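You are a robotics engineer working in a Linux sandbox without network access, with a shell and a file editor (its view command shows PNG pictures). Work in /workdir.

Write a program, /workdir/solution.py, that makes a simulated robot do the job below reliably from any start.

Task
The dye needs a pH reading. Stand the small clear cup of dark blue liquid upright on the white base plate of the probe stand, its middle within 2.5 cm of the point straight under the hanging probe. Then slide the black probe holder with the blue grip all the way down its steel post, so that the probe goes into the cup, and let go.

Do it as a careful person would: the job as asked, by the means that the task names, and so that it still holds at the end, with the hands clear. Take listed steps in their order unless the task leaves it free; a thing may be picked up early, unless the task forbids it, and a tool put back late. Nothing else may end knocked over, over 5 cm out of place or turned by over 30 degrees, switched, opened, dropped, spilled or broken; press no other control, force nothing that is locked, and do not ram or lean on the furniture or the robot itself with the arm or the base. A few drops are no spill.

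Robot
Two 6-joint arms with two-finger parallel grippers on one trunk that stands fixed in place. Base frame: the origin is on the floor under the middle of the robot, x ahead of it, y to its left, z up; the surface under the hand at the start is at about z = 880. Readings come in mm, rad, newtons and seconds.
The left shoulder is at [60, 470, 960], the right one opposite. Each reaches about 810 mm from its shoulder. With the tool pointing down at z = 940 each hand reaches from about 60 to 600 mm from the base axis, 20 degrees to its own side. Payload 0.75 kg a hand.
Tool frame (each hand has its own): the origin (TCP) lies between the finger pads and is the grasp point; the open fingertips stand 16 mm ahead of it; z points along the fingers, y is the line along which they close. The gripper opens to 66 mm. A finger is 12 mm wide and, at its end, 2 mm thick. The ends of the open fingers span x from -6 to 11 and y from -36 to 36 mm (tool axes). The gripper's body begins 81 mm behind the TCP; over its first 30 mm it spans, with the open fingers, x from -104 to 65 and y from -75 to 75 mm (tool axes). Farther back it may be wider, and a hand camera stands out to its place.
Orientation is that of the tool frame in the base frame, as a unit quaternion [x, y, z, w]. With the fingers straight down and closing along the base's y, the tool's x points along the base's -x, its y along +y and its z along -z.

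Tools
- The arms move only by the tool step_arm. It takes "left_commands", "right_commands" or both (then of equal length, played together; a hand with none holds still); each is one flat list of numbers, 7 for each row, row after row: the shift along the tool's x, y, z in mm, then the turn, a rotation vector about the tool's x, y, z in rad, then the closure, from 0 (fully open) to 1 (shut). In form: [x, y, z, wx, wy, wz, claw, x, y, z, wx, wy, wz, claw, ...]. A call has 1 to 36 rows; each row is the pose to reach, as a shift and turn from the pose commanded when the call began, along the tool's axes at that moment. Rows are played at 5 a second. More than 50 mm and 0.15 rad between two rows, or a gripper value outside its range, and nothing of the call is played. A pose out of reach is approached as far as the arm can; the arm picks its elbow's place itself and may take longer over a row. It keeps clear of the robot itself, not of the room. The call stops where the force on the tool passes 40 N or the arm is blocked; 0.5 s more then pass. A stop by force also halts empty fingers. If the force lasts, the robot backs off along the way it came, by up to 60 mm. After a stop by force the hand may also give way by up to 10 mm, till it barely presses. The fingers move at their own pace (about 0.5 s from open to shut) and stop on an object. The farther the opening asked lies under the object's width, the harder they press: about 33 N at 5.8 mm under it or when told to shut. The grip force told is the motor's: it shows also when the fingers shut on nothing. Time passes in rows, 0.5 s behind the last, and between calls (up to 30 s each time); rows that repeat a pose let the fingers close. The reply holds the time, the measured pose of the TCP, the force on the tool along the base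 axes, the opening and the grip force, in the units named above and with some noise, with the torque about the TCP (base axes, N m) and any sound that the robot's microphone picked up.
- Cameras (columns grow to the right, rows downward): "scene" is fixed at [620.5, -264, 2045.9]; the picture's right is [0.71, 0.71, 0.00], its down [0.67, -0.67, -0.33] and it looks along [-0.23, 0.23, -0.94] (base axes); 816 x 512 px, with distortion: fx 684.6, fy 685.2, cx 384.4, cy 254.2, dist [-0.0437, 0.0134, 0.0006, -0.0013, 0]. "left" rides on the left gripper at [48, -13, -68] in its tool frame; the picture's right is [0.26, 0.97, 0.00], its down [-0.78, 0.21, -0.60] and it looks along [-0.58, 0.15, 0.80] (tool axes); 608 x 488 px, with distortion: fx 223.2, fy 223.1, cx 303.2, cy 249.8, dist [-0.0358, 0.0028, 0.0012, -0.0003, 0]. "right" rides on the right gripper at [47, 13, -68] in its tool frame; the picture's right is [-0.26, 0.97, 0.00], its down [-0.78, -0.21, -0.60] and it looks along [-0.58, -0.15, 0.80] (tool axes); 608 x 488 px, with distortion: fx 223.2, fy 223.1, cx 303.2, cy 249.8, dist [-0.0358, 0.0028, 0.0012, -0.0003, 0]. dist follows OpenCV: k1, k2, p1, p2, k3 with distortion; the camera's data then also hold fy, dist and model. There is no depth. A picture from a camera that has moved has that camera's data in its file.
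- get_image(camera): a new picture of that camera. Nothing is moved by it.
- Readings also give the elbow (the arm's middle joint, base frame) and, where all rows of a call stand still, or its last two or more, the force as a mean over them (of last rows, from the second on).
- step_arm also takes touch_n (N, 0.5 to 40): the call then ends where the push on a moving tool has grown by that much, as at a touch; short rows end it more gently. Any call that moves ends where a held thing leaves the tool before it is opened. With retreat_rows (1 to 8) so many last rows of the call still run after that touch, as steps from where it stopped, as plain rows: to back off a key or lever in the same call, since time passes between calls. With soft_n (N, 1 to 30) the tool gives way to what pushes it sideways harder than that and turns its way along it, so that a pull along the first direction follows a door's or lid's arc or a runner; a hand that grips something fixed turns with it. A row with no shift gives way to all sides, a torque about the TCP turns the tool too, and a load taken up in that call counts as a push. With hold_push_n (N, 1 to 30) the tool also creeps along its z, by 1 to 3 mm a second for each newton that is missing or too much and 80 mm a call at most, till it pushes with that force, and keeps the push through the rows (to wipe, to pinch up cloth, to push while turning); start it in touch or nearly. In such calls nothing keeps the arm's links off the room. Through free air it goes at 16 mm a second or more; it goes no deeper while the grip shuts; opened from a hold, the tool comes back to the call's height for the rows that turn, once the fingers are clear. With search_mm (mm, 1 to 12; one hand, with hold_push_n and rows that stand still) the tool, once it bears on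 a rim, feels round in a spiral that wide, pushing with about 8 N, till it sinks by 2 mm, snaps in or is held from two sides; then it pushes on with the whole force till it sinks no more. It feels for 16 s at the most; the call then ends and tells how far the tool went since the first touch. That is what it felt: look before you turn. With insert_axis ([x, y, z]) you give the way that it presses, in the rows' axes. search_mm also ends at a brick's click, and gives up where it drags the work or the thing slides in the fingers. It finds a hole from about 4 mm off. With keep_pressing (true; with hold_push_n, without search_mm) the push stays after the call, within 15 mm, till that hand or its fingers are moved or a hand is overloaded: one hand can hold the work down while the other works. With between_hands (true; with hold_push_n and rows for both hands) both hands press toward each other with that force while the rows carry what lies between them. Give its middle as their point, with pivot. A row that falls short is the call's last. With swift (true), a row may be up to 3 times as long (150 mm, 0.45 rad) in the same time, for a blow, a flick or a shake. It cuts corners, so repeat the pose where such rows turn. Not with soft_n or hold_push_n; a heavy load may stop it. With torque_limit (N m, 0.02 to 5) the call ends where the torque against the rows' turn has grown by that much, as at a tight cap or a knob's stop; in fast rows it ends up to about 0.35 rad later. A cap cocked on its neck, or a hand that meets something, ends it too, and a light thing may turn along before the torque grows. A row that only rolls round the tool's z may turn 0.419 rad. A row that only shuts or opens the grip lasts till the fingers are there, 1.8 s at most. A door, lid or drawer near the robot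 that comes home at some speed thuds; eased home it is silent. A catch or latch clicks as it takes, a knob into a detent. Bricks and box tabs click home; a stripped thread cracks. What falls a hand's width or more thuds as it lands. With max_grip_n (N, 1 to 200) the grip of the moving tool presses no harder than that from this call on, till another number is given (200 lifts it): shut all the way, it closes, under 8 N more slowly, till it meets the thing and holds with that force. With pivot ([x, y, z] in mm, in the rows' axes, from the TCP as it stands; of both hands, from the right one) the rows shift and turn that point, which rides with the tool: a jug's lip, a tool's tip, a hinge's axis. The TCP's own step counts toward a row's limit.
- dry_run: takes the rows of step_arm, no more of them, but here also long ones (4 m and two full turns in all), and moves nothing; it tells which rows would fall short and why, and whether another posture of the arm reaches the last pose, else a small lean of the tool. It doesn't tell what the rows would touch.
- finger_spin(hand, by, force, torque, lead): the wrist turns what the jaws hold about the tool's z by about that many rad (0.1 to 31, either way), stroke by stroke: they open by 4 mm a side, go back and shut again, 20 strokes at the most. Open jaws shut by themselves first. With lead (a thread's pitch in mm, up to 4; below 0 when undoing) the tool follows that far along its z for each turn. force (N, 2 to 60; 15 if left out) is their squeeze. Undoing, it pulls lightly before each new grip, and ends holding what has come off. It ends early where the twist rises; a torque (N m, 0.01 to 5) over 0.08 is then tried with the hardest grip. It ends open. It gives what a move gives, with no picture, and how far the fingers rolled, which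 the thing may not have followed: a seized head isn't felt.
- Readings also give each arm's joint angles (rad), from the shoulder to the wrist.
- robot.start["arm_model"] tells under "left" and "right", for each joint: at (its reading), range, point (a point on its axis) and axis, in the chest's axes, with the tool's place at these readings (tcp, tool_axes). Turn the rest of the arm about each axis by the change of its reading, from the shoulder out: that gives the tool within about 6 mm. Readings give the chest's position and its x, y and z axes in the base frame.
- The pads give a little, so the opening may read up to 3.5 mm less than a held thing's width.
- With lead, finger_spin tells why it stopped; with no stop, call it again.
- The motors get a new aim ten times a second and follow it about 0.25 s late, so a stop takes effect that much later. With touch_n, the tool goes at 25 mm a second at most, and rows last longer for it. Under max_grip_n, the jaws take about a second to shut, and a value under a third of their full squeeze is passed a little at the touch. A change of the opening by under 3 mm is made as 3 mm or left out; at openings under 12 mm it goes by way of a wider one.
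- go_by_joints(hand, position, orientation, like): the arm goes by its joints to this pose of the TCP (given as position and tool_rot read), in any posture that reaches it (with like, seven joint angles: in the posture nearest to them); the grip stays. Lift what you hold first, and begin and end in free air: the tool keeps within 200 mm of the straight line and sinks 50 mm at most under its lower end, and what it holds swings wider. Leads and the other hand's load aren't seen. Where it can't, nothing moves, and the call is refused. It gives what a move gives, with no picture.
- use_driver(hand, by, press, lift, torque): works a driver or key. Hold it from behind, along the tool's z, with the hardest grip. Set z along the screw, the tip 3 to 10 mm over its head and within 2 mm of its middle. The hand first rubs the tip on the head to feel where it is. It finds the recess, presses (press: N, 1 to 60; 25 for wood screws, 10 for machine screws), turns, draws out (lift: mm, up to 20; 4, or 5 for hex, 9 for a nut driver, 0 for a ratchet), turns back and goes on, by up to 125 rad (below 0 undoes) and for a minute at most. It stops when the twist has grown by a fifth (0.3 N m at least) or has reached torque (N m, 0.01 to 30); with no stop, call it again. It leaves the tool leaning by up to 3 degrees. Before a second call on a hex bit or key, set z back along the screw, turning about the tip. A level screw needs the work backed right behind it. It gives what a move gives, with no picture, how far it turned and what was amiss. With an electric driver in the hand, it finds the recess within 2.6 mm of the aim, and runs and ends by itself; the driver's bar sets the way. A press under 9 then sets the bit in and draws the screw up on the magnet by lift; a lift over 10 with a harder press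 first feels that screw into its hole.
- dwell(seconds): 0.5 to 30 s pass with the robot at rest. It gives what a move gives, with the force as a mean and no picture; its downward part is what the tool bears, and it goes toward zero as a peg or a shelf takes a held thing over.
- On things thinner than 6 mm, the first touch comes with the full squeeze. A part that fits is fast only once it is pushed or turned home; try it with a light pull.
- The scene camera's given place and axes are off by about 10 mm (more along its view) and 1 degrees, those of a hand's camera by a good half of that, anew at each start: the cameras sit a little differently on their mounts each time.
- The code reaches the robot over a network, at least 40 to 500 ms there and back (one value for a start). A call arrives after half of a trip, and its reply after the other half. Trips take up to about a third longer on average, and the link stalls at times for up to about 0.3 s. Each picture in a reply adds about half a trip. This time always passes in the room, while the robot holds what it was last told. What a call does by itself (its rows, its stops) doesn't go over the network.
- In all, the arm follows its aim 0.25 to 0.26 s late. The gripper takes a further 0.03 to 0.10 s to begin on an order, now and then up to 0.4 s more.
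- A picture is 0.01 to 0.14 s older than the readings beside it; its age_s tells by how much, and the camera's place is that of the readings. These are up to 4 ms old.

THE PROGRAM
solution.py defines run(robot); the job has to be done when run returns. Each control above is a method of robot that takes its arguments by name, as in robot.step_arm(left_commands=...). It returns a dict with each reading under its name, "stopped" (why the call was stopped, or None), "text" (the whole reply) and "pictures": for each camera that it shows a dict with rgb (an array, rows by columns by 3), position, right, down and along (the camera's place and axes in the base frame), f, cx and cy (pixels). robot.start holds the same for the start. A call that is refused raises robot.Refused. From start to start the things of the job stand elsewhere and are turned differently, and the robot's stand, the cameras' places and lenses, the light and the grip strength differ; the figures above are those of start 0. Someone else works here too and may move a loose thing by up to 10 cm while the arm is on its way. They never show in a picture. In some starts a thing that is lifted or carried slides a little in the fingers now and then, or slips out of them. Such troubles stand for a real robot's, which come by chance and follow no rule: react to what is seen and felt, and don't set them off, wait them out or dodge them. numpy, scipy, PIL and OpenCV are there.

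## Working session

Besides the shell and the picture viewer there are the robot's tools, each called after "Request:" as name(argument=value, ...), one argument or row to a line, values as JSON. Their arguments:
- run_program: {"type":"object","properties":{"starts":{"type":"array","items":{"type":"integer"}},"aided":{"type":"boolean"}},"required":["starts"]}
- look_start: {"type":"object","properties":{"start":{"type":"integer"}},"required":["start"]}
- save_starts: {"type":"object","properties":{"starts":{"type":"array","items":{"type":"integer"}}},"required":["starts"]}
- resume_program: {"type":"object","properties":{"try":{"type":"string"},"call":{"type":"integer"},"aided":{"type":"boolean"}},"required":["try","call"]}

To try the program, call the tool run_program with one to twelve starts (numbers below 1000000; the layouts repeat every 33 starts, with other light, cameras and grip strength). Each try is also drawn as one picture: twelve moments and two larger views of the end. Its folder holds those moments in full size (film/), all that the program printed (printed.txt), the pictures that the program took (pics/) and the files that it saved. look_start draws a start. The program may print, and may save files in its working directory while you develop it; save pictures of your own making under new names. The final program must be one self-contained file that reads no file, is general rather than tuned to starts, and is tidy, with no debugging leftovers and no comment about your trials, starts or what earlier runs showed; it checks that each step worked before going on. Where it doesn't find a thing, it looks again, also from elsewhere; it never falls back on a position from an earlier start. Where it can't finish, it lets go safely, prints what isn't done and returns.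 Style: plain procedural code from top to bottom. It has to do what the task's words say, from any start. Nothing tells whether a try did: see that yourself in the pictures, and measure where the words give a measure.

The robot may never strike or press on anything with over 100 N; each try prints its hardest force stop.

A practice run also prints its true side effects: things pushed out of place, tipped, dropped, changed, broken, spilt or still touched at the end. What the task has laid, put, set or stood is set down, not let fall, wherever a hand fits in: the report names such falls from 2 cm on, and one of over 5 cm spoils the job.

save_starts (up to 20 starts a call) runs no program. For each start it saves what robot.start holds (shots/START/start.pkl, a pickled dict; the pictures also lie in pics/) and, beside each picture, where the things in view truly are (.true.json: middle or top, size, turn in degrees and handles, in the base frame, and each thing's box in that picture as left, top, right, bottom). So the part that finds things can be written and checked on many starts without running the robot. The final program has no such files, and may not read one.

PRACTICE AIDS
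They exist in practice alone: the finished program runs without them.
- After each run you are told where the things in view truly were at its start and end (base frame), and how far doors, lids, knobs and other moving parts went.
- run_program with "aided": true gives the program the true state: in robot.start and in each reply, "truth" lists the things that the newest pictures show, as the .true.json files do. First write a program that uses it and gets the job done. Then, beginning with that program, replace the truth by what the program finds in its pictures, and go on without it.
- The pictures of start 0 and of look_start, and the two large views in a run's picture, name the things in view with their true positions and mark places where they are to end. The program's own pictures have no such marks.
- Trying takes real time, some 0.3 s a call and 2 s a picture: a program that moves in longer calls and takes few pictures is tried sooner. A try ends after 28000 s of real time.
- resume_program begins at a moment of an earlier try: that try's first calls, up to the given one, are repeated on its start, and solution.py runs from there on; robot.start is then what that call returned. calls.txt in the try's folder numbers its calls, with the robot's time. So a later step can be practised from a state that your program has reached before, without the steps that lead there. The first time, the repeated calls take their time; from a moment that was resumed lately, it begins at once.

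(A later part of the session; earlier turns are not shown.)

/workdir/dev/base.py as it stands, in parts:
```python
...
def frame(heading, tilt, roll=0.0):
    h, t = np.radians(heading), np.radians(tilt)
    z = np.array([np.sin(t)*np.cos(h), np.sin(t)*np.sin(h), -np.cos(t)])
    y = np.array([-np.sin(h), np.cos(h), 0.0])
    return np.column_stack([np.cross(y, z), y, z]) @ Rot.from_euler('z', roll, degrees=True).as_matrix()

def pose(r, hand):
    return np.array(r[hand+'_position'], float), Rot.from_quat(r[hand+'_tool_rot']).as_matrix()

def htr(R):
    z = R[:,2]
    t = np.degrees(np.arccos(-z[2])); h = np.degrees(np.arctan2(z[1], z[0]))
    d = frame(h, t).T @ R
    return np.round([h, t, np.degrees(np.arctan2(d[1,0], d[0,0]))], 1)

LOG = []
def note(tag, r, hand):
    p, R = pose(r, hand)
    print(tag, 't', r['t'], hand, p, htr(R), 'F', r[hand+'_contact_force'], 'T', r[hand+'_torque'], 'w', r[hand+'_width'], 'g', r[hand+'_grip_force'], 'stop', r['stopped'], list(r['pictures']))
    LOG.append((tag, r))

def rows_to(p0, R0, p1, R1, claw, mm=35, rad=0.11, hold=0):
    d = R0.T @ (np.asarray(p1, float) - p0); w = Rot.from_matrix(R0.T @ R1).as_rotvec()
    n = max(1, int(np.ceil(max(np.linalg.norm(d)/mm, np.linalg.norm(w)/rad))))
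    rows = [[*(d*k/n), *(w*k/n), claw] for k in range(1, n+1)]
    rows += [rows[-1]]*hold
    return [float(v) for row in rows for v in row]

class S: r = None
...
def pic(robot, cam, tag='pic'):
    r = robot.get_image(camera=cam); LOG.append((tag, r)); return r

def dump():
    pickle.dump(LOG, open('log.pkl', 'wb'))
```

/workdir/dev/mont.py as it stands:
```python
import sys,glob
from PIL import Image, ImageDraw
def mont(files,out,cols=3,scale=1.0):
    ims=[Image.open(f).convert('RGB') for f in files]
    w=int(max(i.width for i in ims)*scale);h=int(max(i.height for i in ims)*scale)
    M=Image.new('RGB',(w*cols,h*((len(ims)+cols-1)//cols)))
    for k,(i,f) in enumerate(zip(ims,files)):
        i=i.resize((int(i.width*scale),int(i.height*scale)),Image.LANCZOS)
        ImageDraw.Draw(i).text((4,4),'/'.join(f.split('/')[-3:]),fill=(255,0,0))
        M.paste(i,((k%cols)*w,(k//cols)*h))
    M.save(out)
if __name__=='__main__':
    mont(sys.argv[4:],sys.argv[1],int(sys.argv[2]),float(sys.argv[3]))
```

View /workdir/pics/m.png

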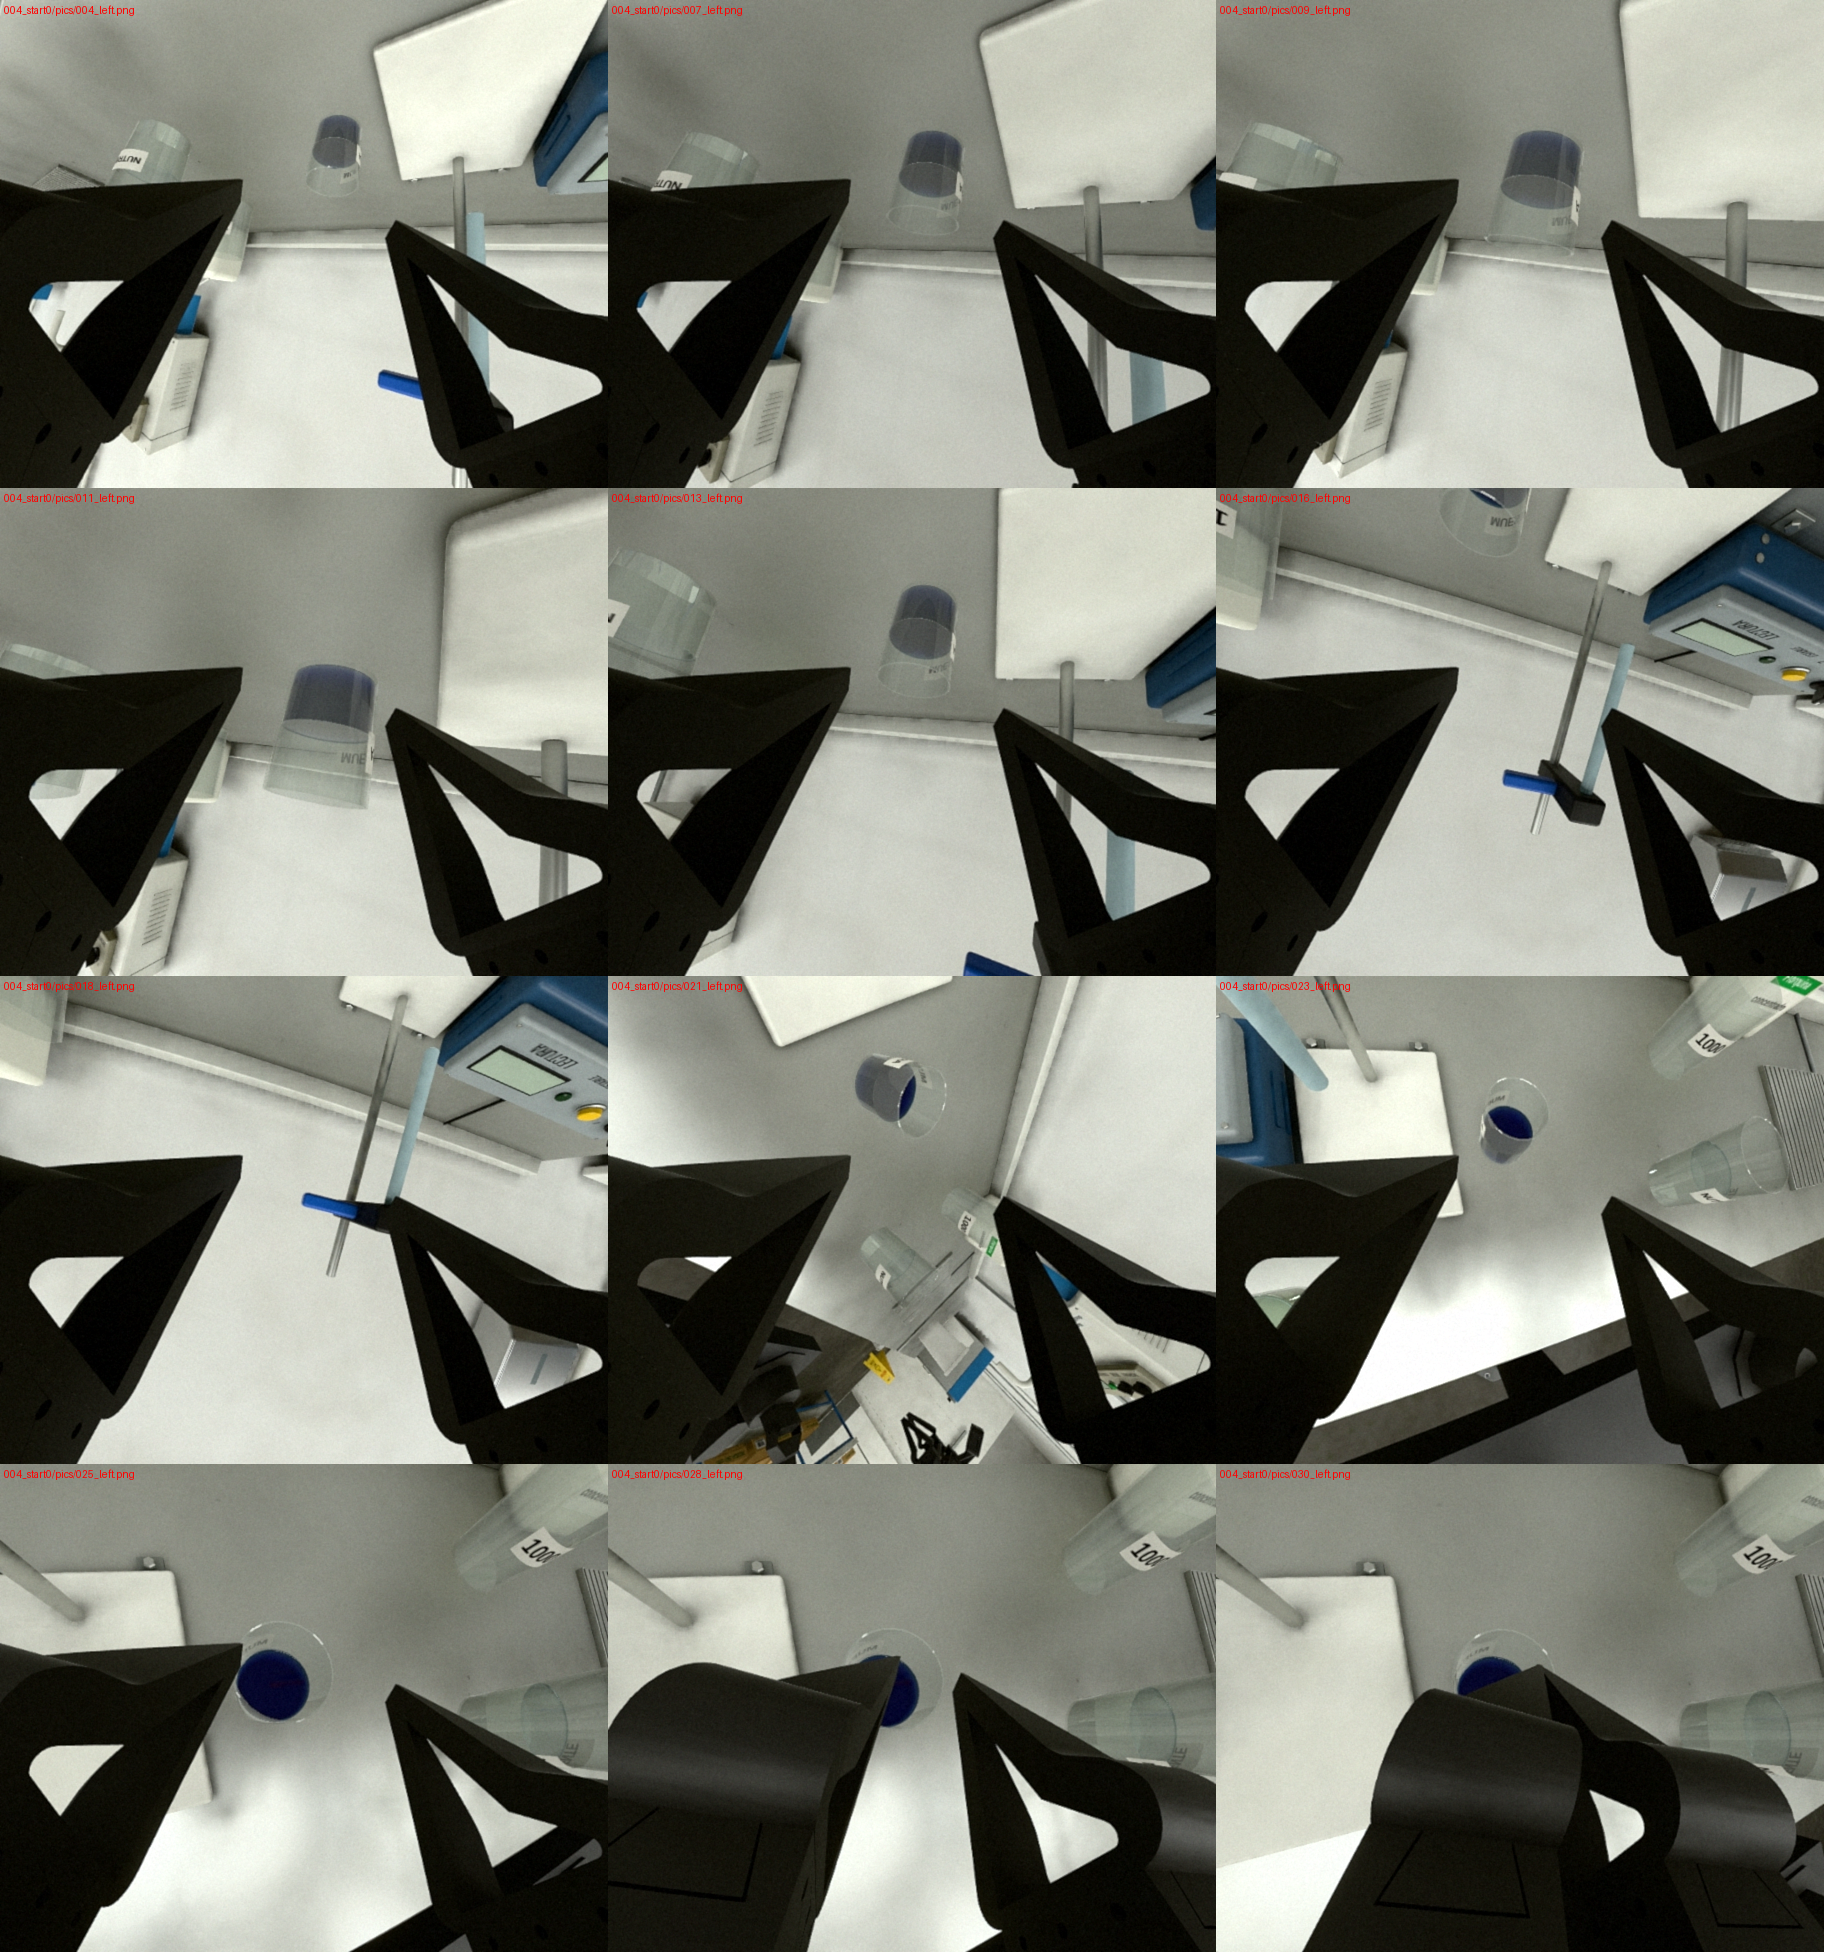

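```bash
cd /workdir; cat > dev/cam.py <<'E'
import numpy as np, cv2, json, pickle
from PIL import Image
from scipy.spatial.transform import Rotation as Rot
def loadcam(path):
    c=json.load(open(path.replace('.png','.json')))
    c={k:(np.array(v,float) if isinstance(v,list) else v) for k,v in c.items()}
    c['rgb']=np.array(Image.open(path).convert('RGB')); return c
def KD(c): return np.array([[c['f'],0,c['cx']],[0,c['fy'],c['cy']],[0,0,1.]]), np.array(c['dist'],float)
def axes(c):
    A=np.column_stack([c['right'],c['down'],c['along']]); u,_,v=np.linalg.svd(A); return u@v
def proj(c,P,p=None,A=None):
    p=c['position'] if p is None else p; A=axes(c) if A is None else A
    q=(np.atleast_2d(P)-p)@A; x=q[:,0]/q[:,2]; y=q[:,1]/q[:,2]; r=x*x+y*y
    k1,k2,p1,p2,k3=c['dist']; s=1+k1*r+k2*r*r+k3*r**3
    return np.column_stack([c['f']*(x*s+2*p1*x*y+p2*(r+2*x*x))+c['cx'], c['fy']*(y*s+p1*(r+2*y*y)+2*p2*x*y)+c['cy']])
def rays(c,uv,A=None):
    K,D=KD(c); n=cv2.undistortPoints(np.array(uv,float).reshape(-1,1,2),K,D).reshape(-1,2)
    return np.column_stack([n,np.ones(len(n))])@(axes(c) if A is None else A).T
def atz(c,uv,z):
    d=rays(c,uv); return c['position']+d*((z-c['position'][2])/d[:,2:])
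def zoom(c,box,k,out,grid=10):
    x0,y0,x1,y1=box
    im=cv2.resize(c['rgb'][y0:y1,x0:x1],None,fx=k,fy=k,interpolation=cv2.INTER_CUBIC).copy()
    for x in range((x0//grid+1)*grid,x1,grid):
        X=int((x-x0+.5)*k); cv2.line(im,(X,0),(X,8),(255,0,0),1); cv2.putText(im,str(x),(X-10,20),0,0.35,(255,0,0),1)
    for y in range((y0//grid+1)*grid,y1,grid):
        Y=int((y-y0+.5)*k); cv2.line(im,(0,Y),(8,Y),(255,0,0),1); cv2.putText(im,str(y),(10,Y+4),0,0.35,(255,0,0),1)
    if out: Image.fromarray(im).save(out)
    return im
E
python3 -c "
import sys; sys.path.insert(0,'dev')
from cam import *
a=zoom(loadcam('runs/004_start0/pics/011_left.png'),(230,160,420,340),5,None)
b=zoom(loadcam('runs/004_start0/pics/025_left.png'),(200,130,390,310),5,None)
Image.fromarray(np.hstack([a,b])).save('pics/z.png')
"
```

```text
(no output)
```

View /workdir/pics/z.png

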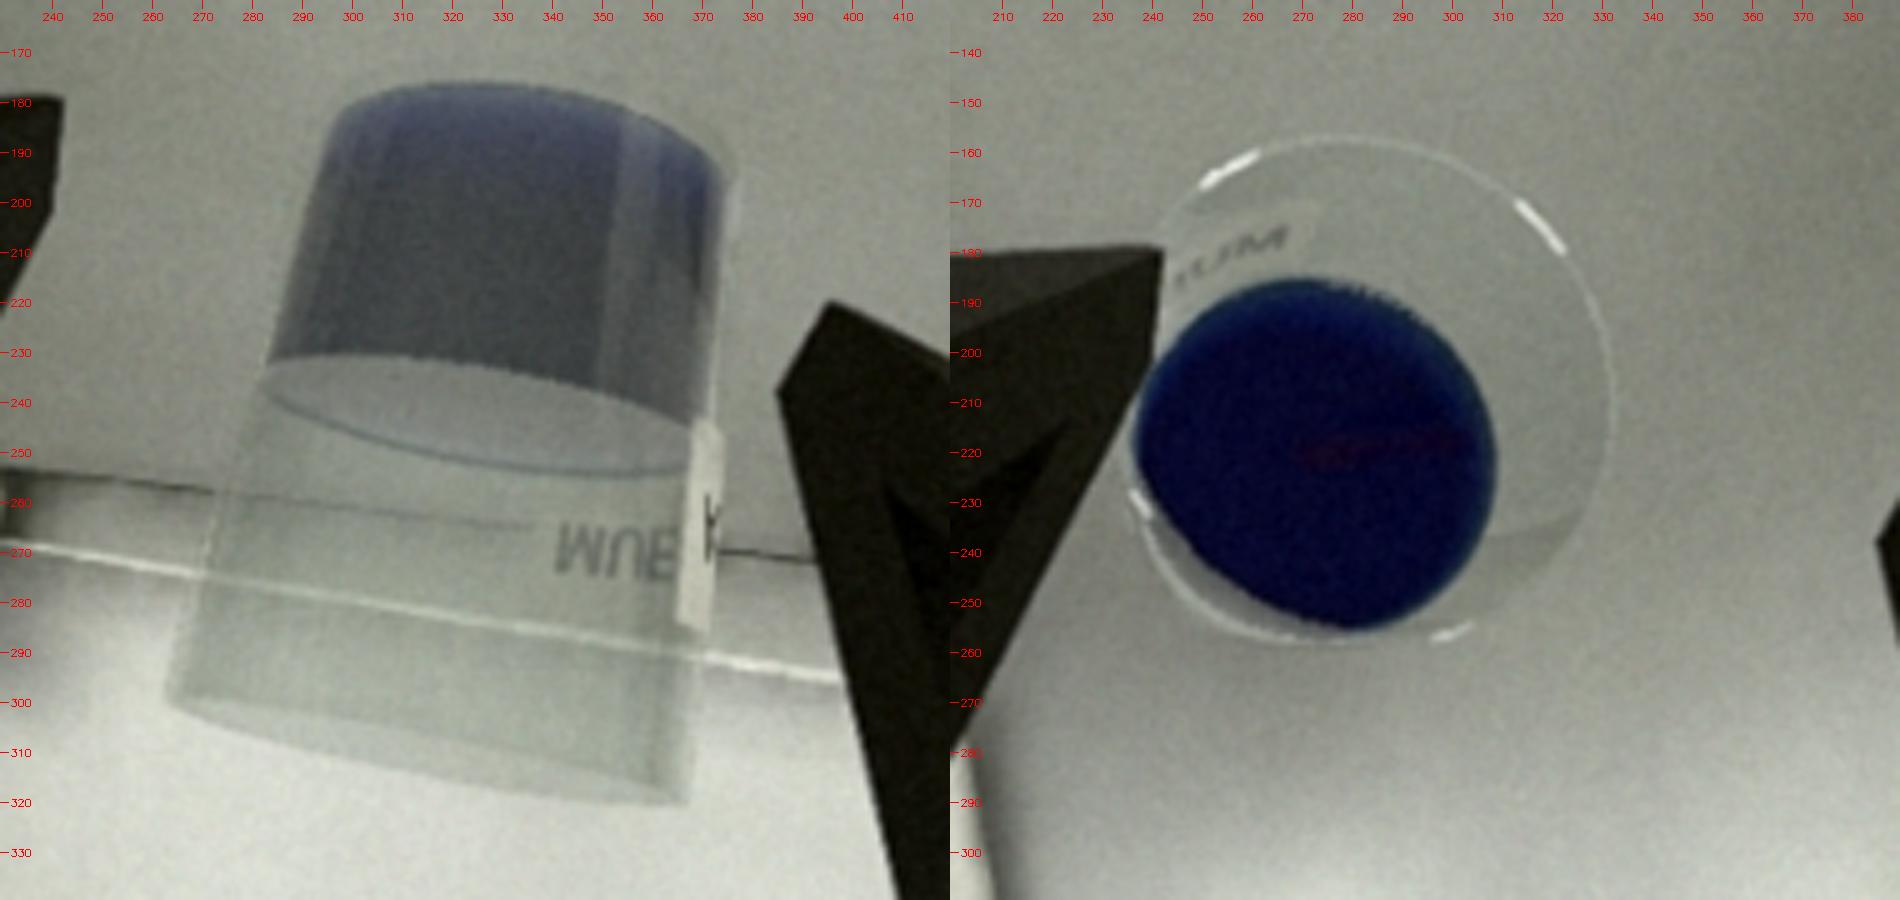

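```bash
cd /workdir; python3 -c "
import sys; sys.path.insert(0,'dev')
from cam import *
L=lambda n: loadcam(f'runs/004_start0/pics/{n:03d}_left.png')
a=zoom(L(2),(300,0,608,300),3,None,20)
b=zoom(L(4),(300,0,608,300),3,None,20)
c=zoom(L(16),(270,0,578,300+50),3,None,20)
d=zoom(L(18),(270,0,578,300+50),3,None,20)
Image.fromarray(np.vstack([np.hstack([a,b]),np.hstack([c,d])])).save('pics/z.png')
"
```

```text
(no output)
```

View /workdir/pics/z.png

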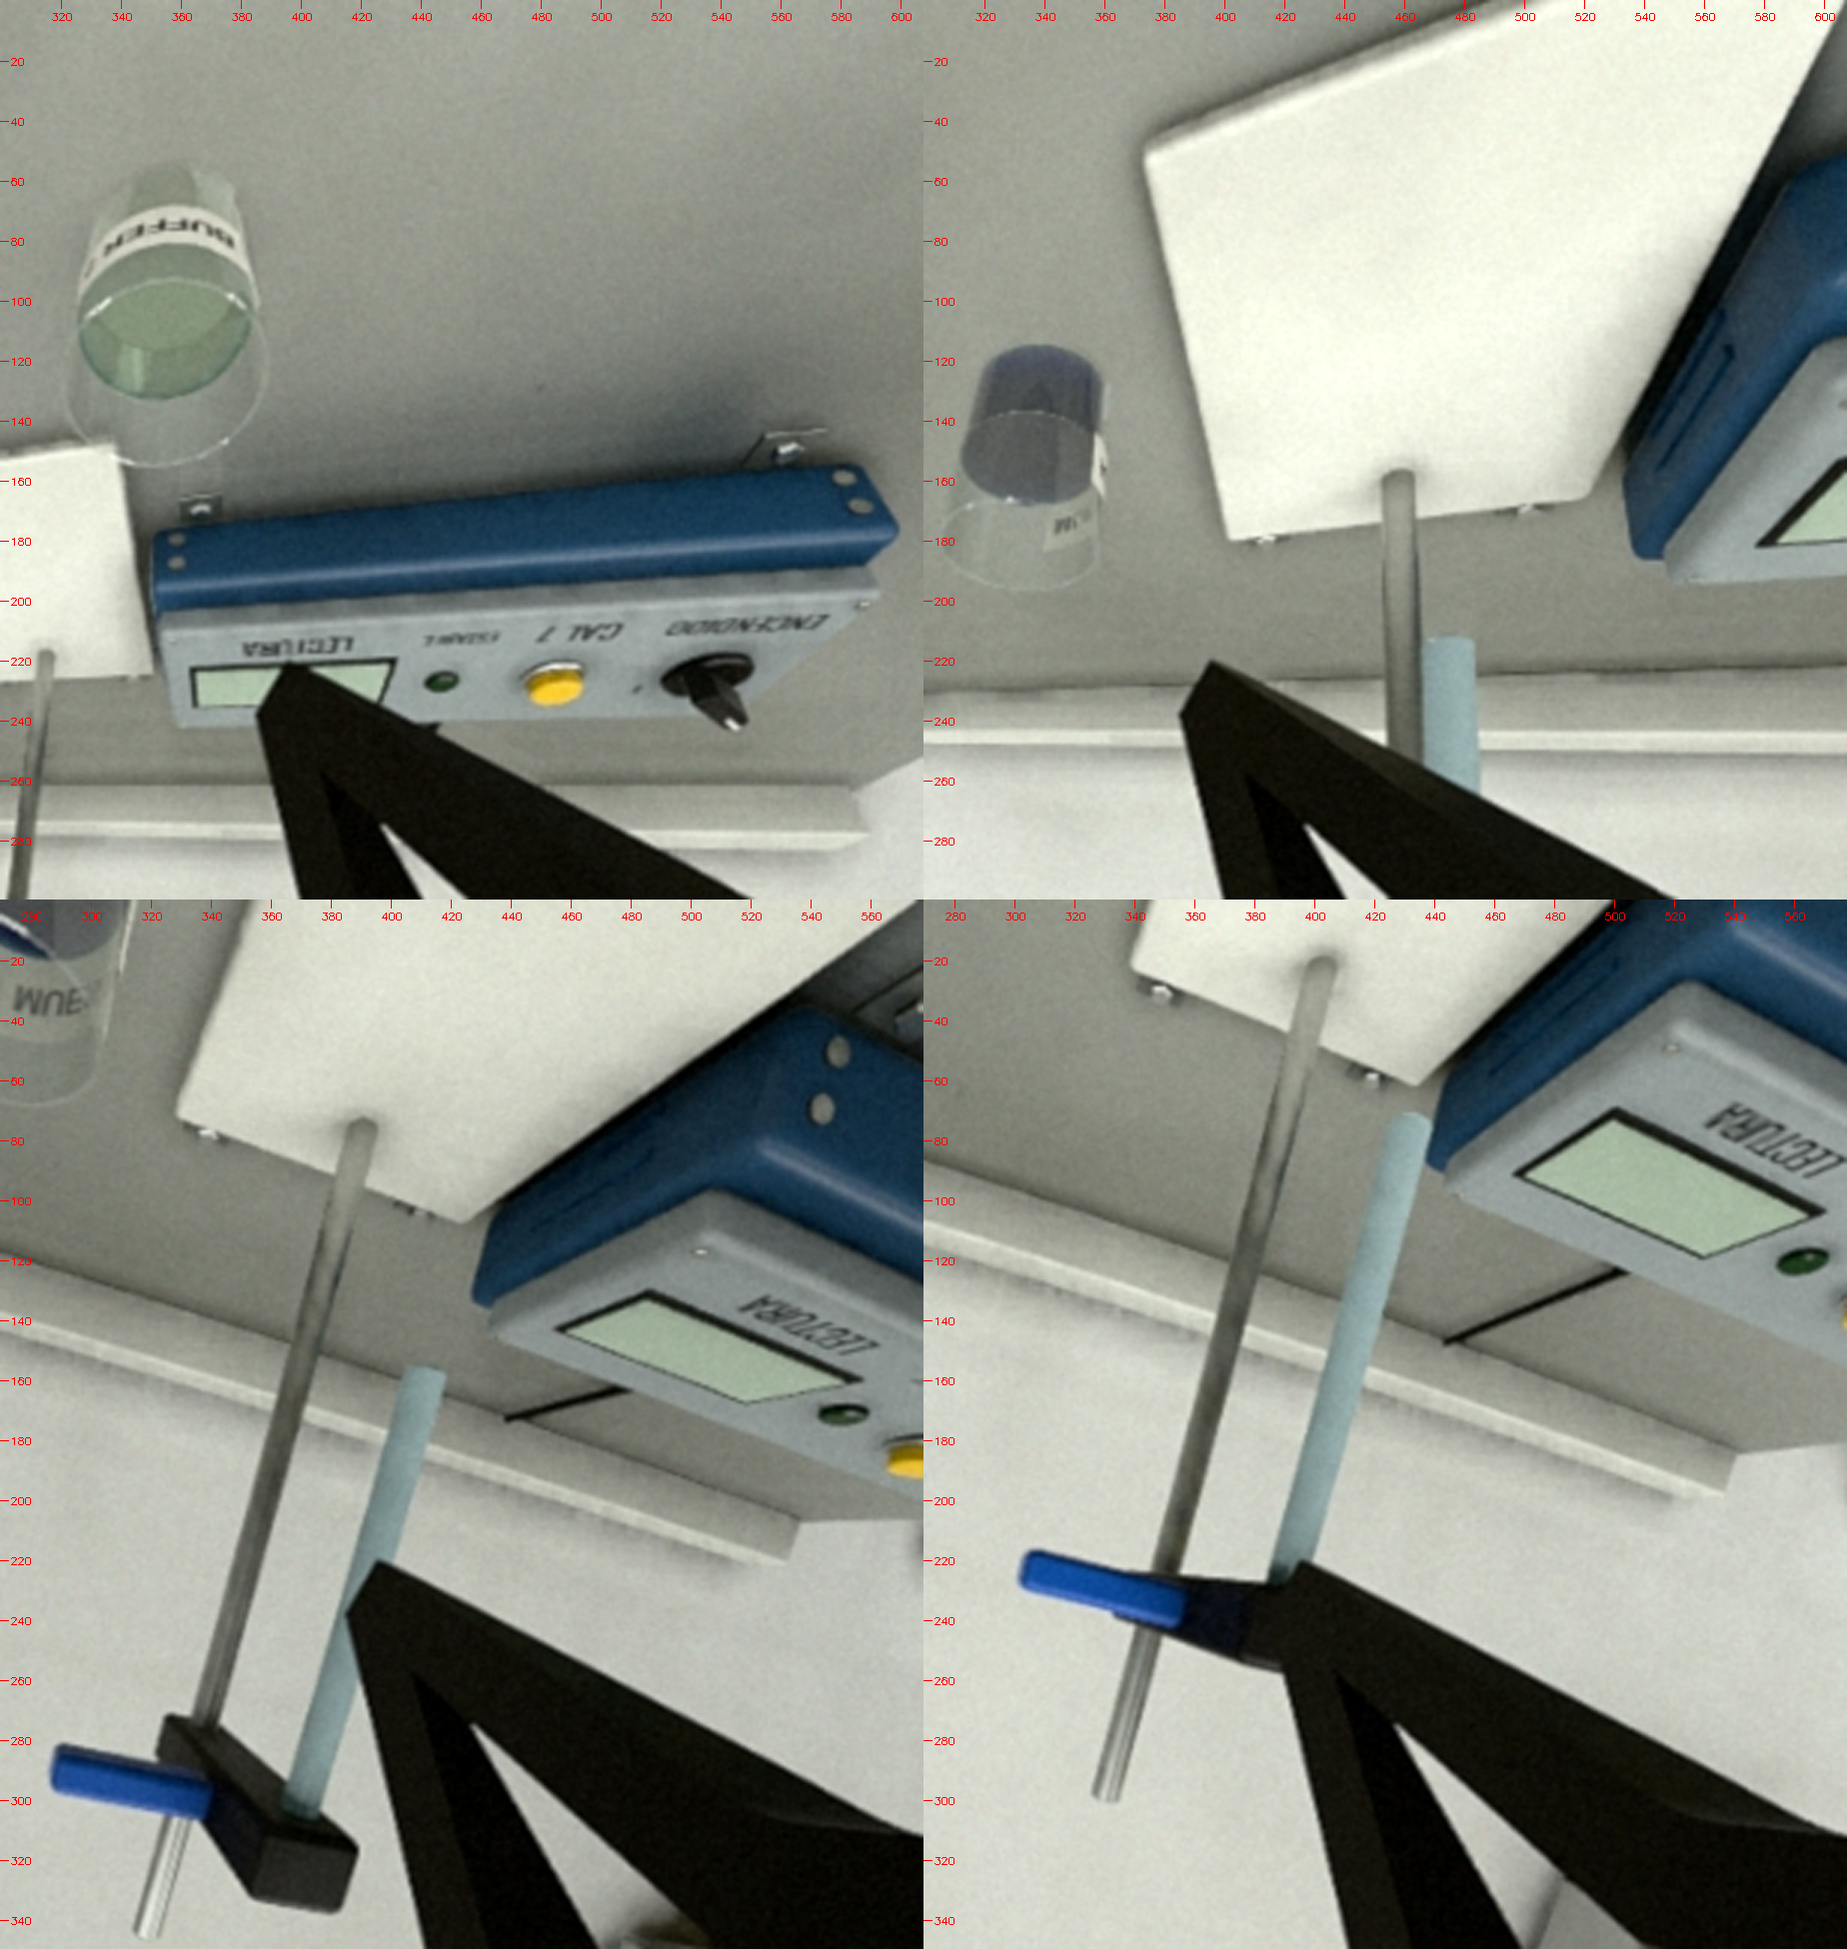

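```bash
cd /workdir; cat > dev/ba.py <<'E'
import sys; sys.path.insert(0,'dev')
from cam import *
from scipy.optimize import least_squares
obs=[]
def scene(s,i,pts):
    c=loadcam(f'shots/{s}/pics/000_scene.png')
    T={t['name']:t for t in json.load(open(f'shots/{s}/pics/000_scene.true.json'))['things']}
    b=T['pH electrode arm']['box'];cx=(b[0]+b[2])//2;cy=(b[1]+b[3])//2+30
    pts={k:(cx-150+(v[0]-600*(i%3)+.5)/2-.5, cy-150+(v[1]-600*(i//3)+.5)/2-.5) for k,v in pts.items()}
    obs.append((f's{s}',c,np.array(T['pH meter stand']['top']),pts,10,1))
scene(2,0,dict(FL=(199,500),FR=(381,513),BR=(397,293),PB=(308,322),PT=(261,54),TIP=(280,365),HFL=(234,277),HFR=(277,279),HBL=(256,114),HBR=(297,114)))
scene(6,1,dict(FL=(710,369),FR=(782,502),BR=(985,410),BL=(908,289),PB=(912,362),PT=(983,87),TIP=(821,328),HFL=(812,205),HFR=(826,237),HBR=(990,178),HBL=(976,148)))
scene(19,3,dict(FL=(104,946),FR=(157,1092),BR=(379,1026),PB=(311,965),PT=(392,697),TIP=(214,920)))
scene(21,4,dict(FL=(752,795),FR=(611,893),BR=(784,1113),BL=(931,1008),PB=(826,1016),PT=(1051,854),TIP=(787,849)))
scene(24,5,dict(FR=(1247,867),BR=(1383,1094),PB=(1438,1009),PT=(1621,861),TIP=(1407,838)))
def hand(n,x0,ox,oy,pts):
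    c=loadcam(f'runs/004_start0/pics/{n:03d}_left.png')
    pts={k:(x0+(v[0]-ox+.5)/3-.5,(v[1]-oy+.5)/3-.5) for k,v in pts.items()}
    obs.append((f'h{n}',c,np.array([566,220,892.]),pts,8,4))
hand(4,300,924,0,dict(FR=(1145,155),BR=(1230,541),BL=(1590,497),PB=(1399,477),TIP=(1449,645)))
hand(16,270,0,900,dict(BR=(176,1113),BL=(465,1224),PB=(364,1128),TIP=(426,1374),PT=(147,1935),HFR=(253,1900),HFL=(338,1916),GT=(50,1788),GB=(60,1750),HFLb=(359,1848)))
hand(18,270,924,900,dict(BR=(1131,966),BL=(1417,1087),PB=(1324,966),TIP=(1413,1124),PT=(1106,1801),GT=(1018,1586),GB=(1029,1550)))
names=['x0','x1','w','px','ptop','tip','hx0','hx1','hw','hz','hzb','gx','gy','gt','gb']
g0=np.array([-70,130,70,100,380,140,-15,115,15,300,280,30,-75,297,283.])
def model(g):
    d=dict(zip(names,g)); globals().update(d)
    return dict(FL=(x0,w,0),FR=(x0,-w,0),BR=(x1,-w,0),BL=(x1,w,0),PB=(px,0,0),PT=(px,0,ptop),TIP=(0,0,tip),HFL=(hx0,hw,hz),HFR=(hx0,-hw,hz),HBL=(hx1,hw,hz),HBR=(hx1,-hw,hz),HFLb=(hx0,hw,hzb),GT=(gx,gy,gt),GB=(gx,gy,gb))
def res(v):
    M=model(v[:len(names)]); out=[]
    for i,(n,c,G,pts,sp,sr) in enumerate(obs):
        e=v[len(names)+6*i:len(names)+6*i+6]
        A=Rot.from_rotvec(np.radians(e[3:])).as_matrix()@axes(c)
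        out+=list((proj(c,np.array([M[k] for k in pts])+G,c['position']+e[:3],A)-np.array(list(pts.values()))).ravel()/0.6)
        out+=list(e[:3]/sp)+list(e[3:]/sr)
    out.append(((v[13]+v[14])/2-290)/0.5)
    return np.array(out)
r=least_squares(res,np.r_[g0,np.zeros(6*len(obs))])
print(dict(zip(names,r.x.round(1).tolist())),np.sqrt(np.mean(r.fun**2)))
for i,o in enumerate(obs): print(o[0],r.x[len(names)+6*i:len(names)+6*i+6].round(1))
E
python3 dev/ba.py
```

```text
{'x0': -69.0, 'x1': 148.7, 'w': 78.4, 'px': 111.2, 'ptop': 387.8, 'tip': 139.1, 'hx0': -13.8, 'hx1': 126.8, 'hw': 14.5, 'hz': 300.3, 'hzb': 278.6, 'gx': 40.0, 'gy': -73.8, 'gt': 296.8, 'gb': 283.2} 0.9898874115248135
s2 [-1.7  8.  -5.4  0.2 -0.1  0. ]
s6 [15.6 -0.8 -7.   0.   0.3  1.4]
s19 [  1.6 -16.    1.4  -0.2  -0.4   0.8]
s21 [ -0.7  -2.2 -22.7   0.4   0.9   0.5]
s24 [19.5 -0.9 19.8 -0.2  0.5 -0.4]
h4 [ 0.8 -2.5  3.7  0.   0.4 -0.4]
h16 [ 2.6 -1.7  3.8 -0.1 -0.2 -0.1]
h18 [ 3.4 -1.2  5.1 -0.2  0.2 -0. ]
```

```bash
cd /workdir; cat > dev/cupfit.py <<'E'
import sys; sys.path.insert(0,'dev')
from cam import *
from scipy.optimize import least_squares
c=loadcam('runs/004_start0/pics/011_left.png')
f=lambda L,x0=230,y0=160,ox=0:np.array([(x0+(x-ox+.5)/5-.5,y0+(y+.5)/5-.5) for x,y in L])
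bot=f([(345,107),(400,89),(480,83),(560,92),(640,117),(700,148)])
liq=f([(275,362),(350,354),(450,358),(550,375),(640,404),(300,413),(400,446),(500,467),(600,477),(680,470)])
rim=f([(167,700),(250,737),(400,770),(550,797),(684,804),(300,712),(450,738),(600,774)])
side=f([(166,690),(210,545),(690,790),(705,650),(735,185)])
sideliq=f([(330,130),(300,240),(268,355),(722,180),(712,300),(703,400)])
th=np.linspace(0,2*np.pi,720)
def circ(p,r,h): return np.column_stack([p[0]+r*np.cos(th),p[1]+r*np.sin(th),p[2]+h+0*th])
def dist(a,b): return np.sqrt(((a[:,None]-b[None])**2).sum(2).min(1))
def res(v):
    p=v[:3]; rb,rl,hl,hb=v[3:7]; A=Rot.from_rotvec(np.radians(v[7:10])).as_matrix()@axes(c)
    P=lambda X:proj(c,X,None,A)
    return np.r_[dist(bot,P(circ(p,rb,hb))),dist(liq,P(circ(p,rl,hl))),dist(rim,P(circ(p,35,85))),(hb-2)*2,v[7:10]/2,(p-[587,71,880])/10]
r=least_squares(res,[587,71,880,28,31,42,2,0,0,0],diff_step=None,x_scale=1.0)
print(r.x.round(1),r.fun.round(1))
v=r.x;p=v[:3];A=Rot.from_rotvec(np.radians(v[7:10])).as_matrix()@axes(c)
im=zoom(c,(230,160,420,340),5,None)
for rr,h in((28,0),(v[4],v[5]),(35,85)):
    for u in proj(c,circ(p,rr,h),None,A)[::8]: cv2.circle(im,(int((u[0]-230+.5)*5),int((u[1]-160+.5)*5)),1,(255,0,0),-1)
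Image.fromarray(im).save('pics/z.png')
E
python3 dev/cupfit.py
```

```text
[ 5.889e+02  7.600e+01  8.762e+02  3.040e+01  3.200e+01  3.860e+01
  2.100e+00 -0.000e+00  4.000e-01  2.000e-01] [ 0.5  0.1  0.2  0.2  0.4  0.3  0.1  0.4  0.2  0.4  0.1  0.1  0.2  0.1
  0.3  0.   0.3  0.3  0.2  0.1  0.4  0.1  0.1  0.1  0.2 -0.   0.2  0.1
  0.2  0.5 -0.4]
```

View /workdir/pics/z.png

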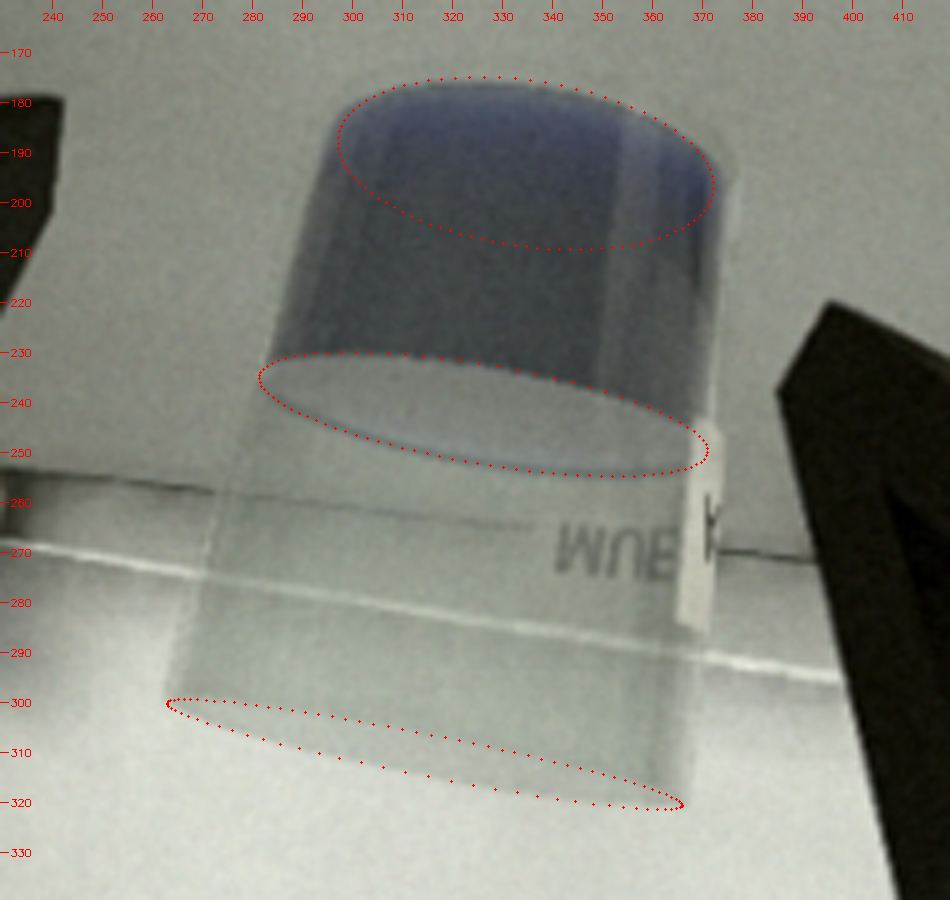

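```bash
cd /workdir; cat >> dev/base.py <<'E'

CMD = {}
def init(robot):
    S.r = robot.start
    for h in ('left', 'right'): CMD[h] = pose(S.r, h)

def cmd(robot, hand, p1, R1, claw, tag='cmd', mm=35, rad=0.11, hold=0, quiet=False, **kw):
    p0, R0 = CMD[hand]
    S.r = robot.step_arm(**{hand+'_commands': rows_to(p0, R0, p1, R1, claw, mm, rad, hold)}, **kw)
    CMD[hand] = (np.array(p1, float), R1)
    S.r['cmd'] = (hand, CMD[hand])
    if quiet: LOG.append((tag, S.r))
    else: note(tag + ' -> ' + str(np.round(p1,1)) + str(htr(R1)), S.r, hand)
    return S.r
E
cat > dev/e2.py <<'E'
def run(robot):
    init(robot)
    print(robot.dry_run(left_commands=[0,0,-10,0,0,0,0])['text'])
    print(robot.dry_run(left_commands=[-700,0,-10,0,0,0,0])['text'])
    L = np.array([380, 100, 1250.])
    cmd(robot, 'left', L, frame(0, 45), 0)
    cmd(robot, 'right', [330, -130, 1290], frame(90, 55), 0)
    pic(robot, 'right'); pic(robot, 'scene')
    cmd(robot, 'left', L, frame(0, 45), 0.9, hold=2)
    pic(robot, 'right'); pic(robot, 'scene')
    cmd(robot, 'left', L, frame(0, 45, 90), 0.9)
    pic(robot, 'right'); pic(robot, 'scene')
    cmd(robot, 'left', L, frame(0, 45, -90), 0.9)
    pic(robot, 'right'); pic(robot, 'scene')
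    cmd(robot, 'left', L, frame(-90, 60, 0), 0.9)
    pic(robot, 'right'); pic(robot, 'scene')
    cmd(robot, 'left', L, frame(-30, 45, 0), 0.0)
    cmd(robot, 'right', [300, -470, 1160], frame(0, 0), 0)
    rng = np.random.default_rng(1)
    c = np.array([470, 0, 1090.])
    cmd(robot, 'left', c, frame(-45, 45), 0)
    for k in range(50):
        s = [3, 8, 20, 40][k % 4]
        p = c + np.clip(CMD['left'][0] - c + rng.normal(0, s, 3), -50, 50)
        cmd(robot, 'left', p, frame(-45 + rng.normal(0, s/8), 45 + rng.normal(0, s/8), rng.normal(0, s/8)), 0, mm=[35, 10, 5][k % 3], quiet=True)
        if k % 5 == 0:
            r = robot.dwell(seconds=1.0); LOG.append(('dwell', r))
    LOG.append(('start', robot.start))
    dump()
E
cat dev/base.py dev/e2.py > solution.py
```

```text
(no output)
```

Request:
run_program(
  starts=[3],
  aided=true,
)

```text
start 3: the program ran to its end; ended at 132 s after 81 calls; force stops 0; side effects: none; picture: runs/005_start3/film.png
truly, at the start (base frame, mm): sample cup middle [513.0, -34.0, 923.0], turned 71.0 degrees; pH meter stand top [566.0, 120.0, 892.0], turned -90.0 degrees; pH electrode arm middle [614.0, 115.0, 1174.0], slid to 0.0 (shut 0.0, open 122.0); buffer bottle cap middle [466.0, 660.0, 1043.0], turned -90.0 degrees; buffer bottle middle [466.0, 660.0, 964.0], turned -90.0 degrees; flower food jug middle [496.0, -320.0, 950.0], turned -90.0 degrees; buffer cup middle [504.0, 320.0, 923.0], turned -90.0 degrees; pH meter power switch middle [642.0, 501.0, 963.0], turned to 0.0 degrees (shut 0.0, open 90.0); pH meter calibrate button middle [642.0, 429.0, 959.0], slid to -0.0 (shut 0.0, open 4.0)
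truly, at the end (base frame, mm): sample cup middle [513.0, -34.0, 923.0], turned 71.0 degrees; pH meter stand top [566.0, 120.0, 892.0], turned -90.0 degrees; pH electrode arm middle [614.0, 115.0, 1174.0], slid to 0.0 (shut 0.0, open 122.0); flower food jug middle [496.0, -320.0, 950.0], turned -90.0 degrees; buffer cup middle [504.0, 320.0, 923.0], turned -90.0 degrees
truly, parts that move: pH electrode arm slides from 0 (shut) to 122 (open) mm: 0 at the start, 0 to 0 on the way, 0 at the end; pH meter power switch turns from 0 (shut) to 90 (open) degrees: 0 at the start, 0 to 0 on the way, 0 at the end; pH meter calibrate button slides from 0 (shut) to 4 (open) mm: -0 at the start, -0 to -0 on the way, -0 at the end
every row is in reach
left hand would fall short: row 1 (row 1: joint 5 at its end (1 is at the shoulder); short by 489.0 mm and 0.0 rad; no clear posture reaches the last pose from here)
cmd -> [ 380.  100. 1250.][ 0. 45.  0.] t 4.1 left [ 378.9   98.9 1247.5] [ 0.4 44.9  0.8] F [-8.7, 21.9, -20.0] T [-0.26, -0.08, -0.19] w 66.1 g 0.0 stop None []
cmd -> [ 330 -130 1290][90. 55. -0.] t 8.4 right [ 329.4 -132.  1286.7] [89.5 54.   0.1] F [-10.9, -7.2, -12.9] T [-0.07, -0.02, -0.11] w 66.1 g 0.0 stop None []
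cmd -> [ 380.  100. 1250.][ 0. 45.  0.] t 11.4 left [ 379.3   98.4 1247.8] [ 0.8 45.2  1. ] F [1.4, -0.8, 4.3] T [0.16, 0.09, 0.17] w 7.2 g 0.1 stop None []
cmd -> [ 380.  100. 1250.][ 0. 45. 90.] t 16.7 left [ 379.6   97.6 1247.8] [ 0.8 45.  91.1] F [1.8, -3.1, 5.4] T [0.15, 0.22, 0.1] w 7.2 g 0.0 stop None []
cmd -> [ 380.  100. 1250.][  0.  45. -90.] t 24.6 left [ 381.1   93.3 1241. ] [  1.5  44.8 -87.8] F [8.4, -17.5, 16.9] T [0.18, 0.33, 0.11] w 7.2 g 0.1 stop None []
cmd -> [ 380.  100. 1250.][-90.  60.   0.] t 31.8 left [ 378.2   99.2 1246.9] [-89.7  59.7  -0. ] F [-16.1, 7.5, -13.9] T [-0.23, -0.05, 0.2] w 7.2 g 0.1 stop None []
cmd -> [ 380.  100. 1250.][-30.  45.   0.] t 36.0 left [ 378.6  100.5 1247.5] [-29.6  44.8   0.7] F [-9.2, 15.9, -17.1] T [-0.21, -0.13, -0.2] w 65.7 g 0.1 stop None []
cmd -> [ 300 -470 1160][0. 0. 0.] t 40.3 right [ 300.6 -468.  1161.7] [30.1  0.9 29.4] F [3.5, -0.1, 5.0] T [0.15, -0.42, 0.07] w 66.1 g 0.1 stop None []
cmd -> [ 470.    0. 1090.][-45.  45.   0.] t 42.4 left [4.6720e+02 7.0000e-01 1.0853e+03] [-44.   43.8   1.2] F [-15.2, 17.1, -7.4] T [0.29, 0.18, 0.06] w 65.7 g 0.1 stop None []
```

```bash
cd /workdir; ls runs/005_start3/pics/*right.png; python3 dev/mont.py pics/m.png 3 1 $(ls runs/005_start3/pics/*right.png | tail -5) $(ls runs/005_start3/pics/*scene.png | sed -n 3p)
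```

```text
runs/005_start3/pics/000_right.png
runs/005_start3/pics/006_right.png
runs/005_start3/pics/009_right.png
runs/005_start3/pics/012_right.png
runs/005_start3/pics/016_right.png
runs/005_start3/pics/020_right.png
```

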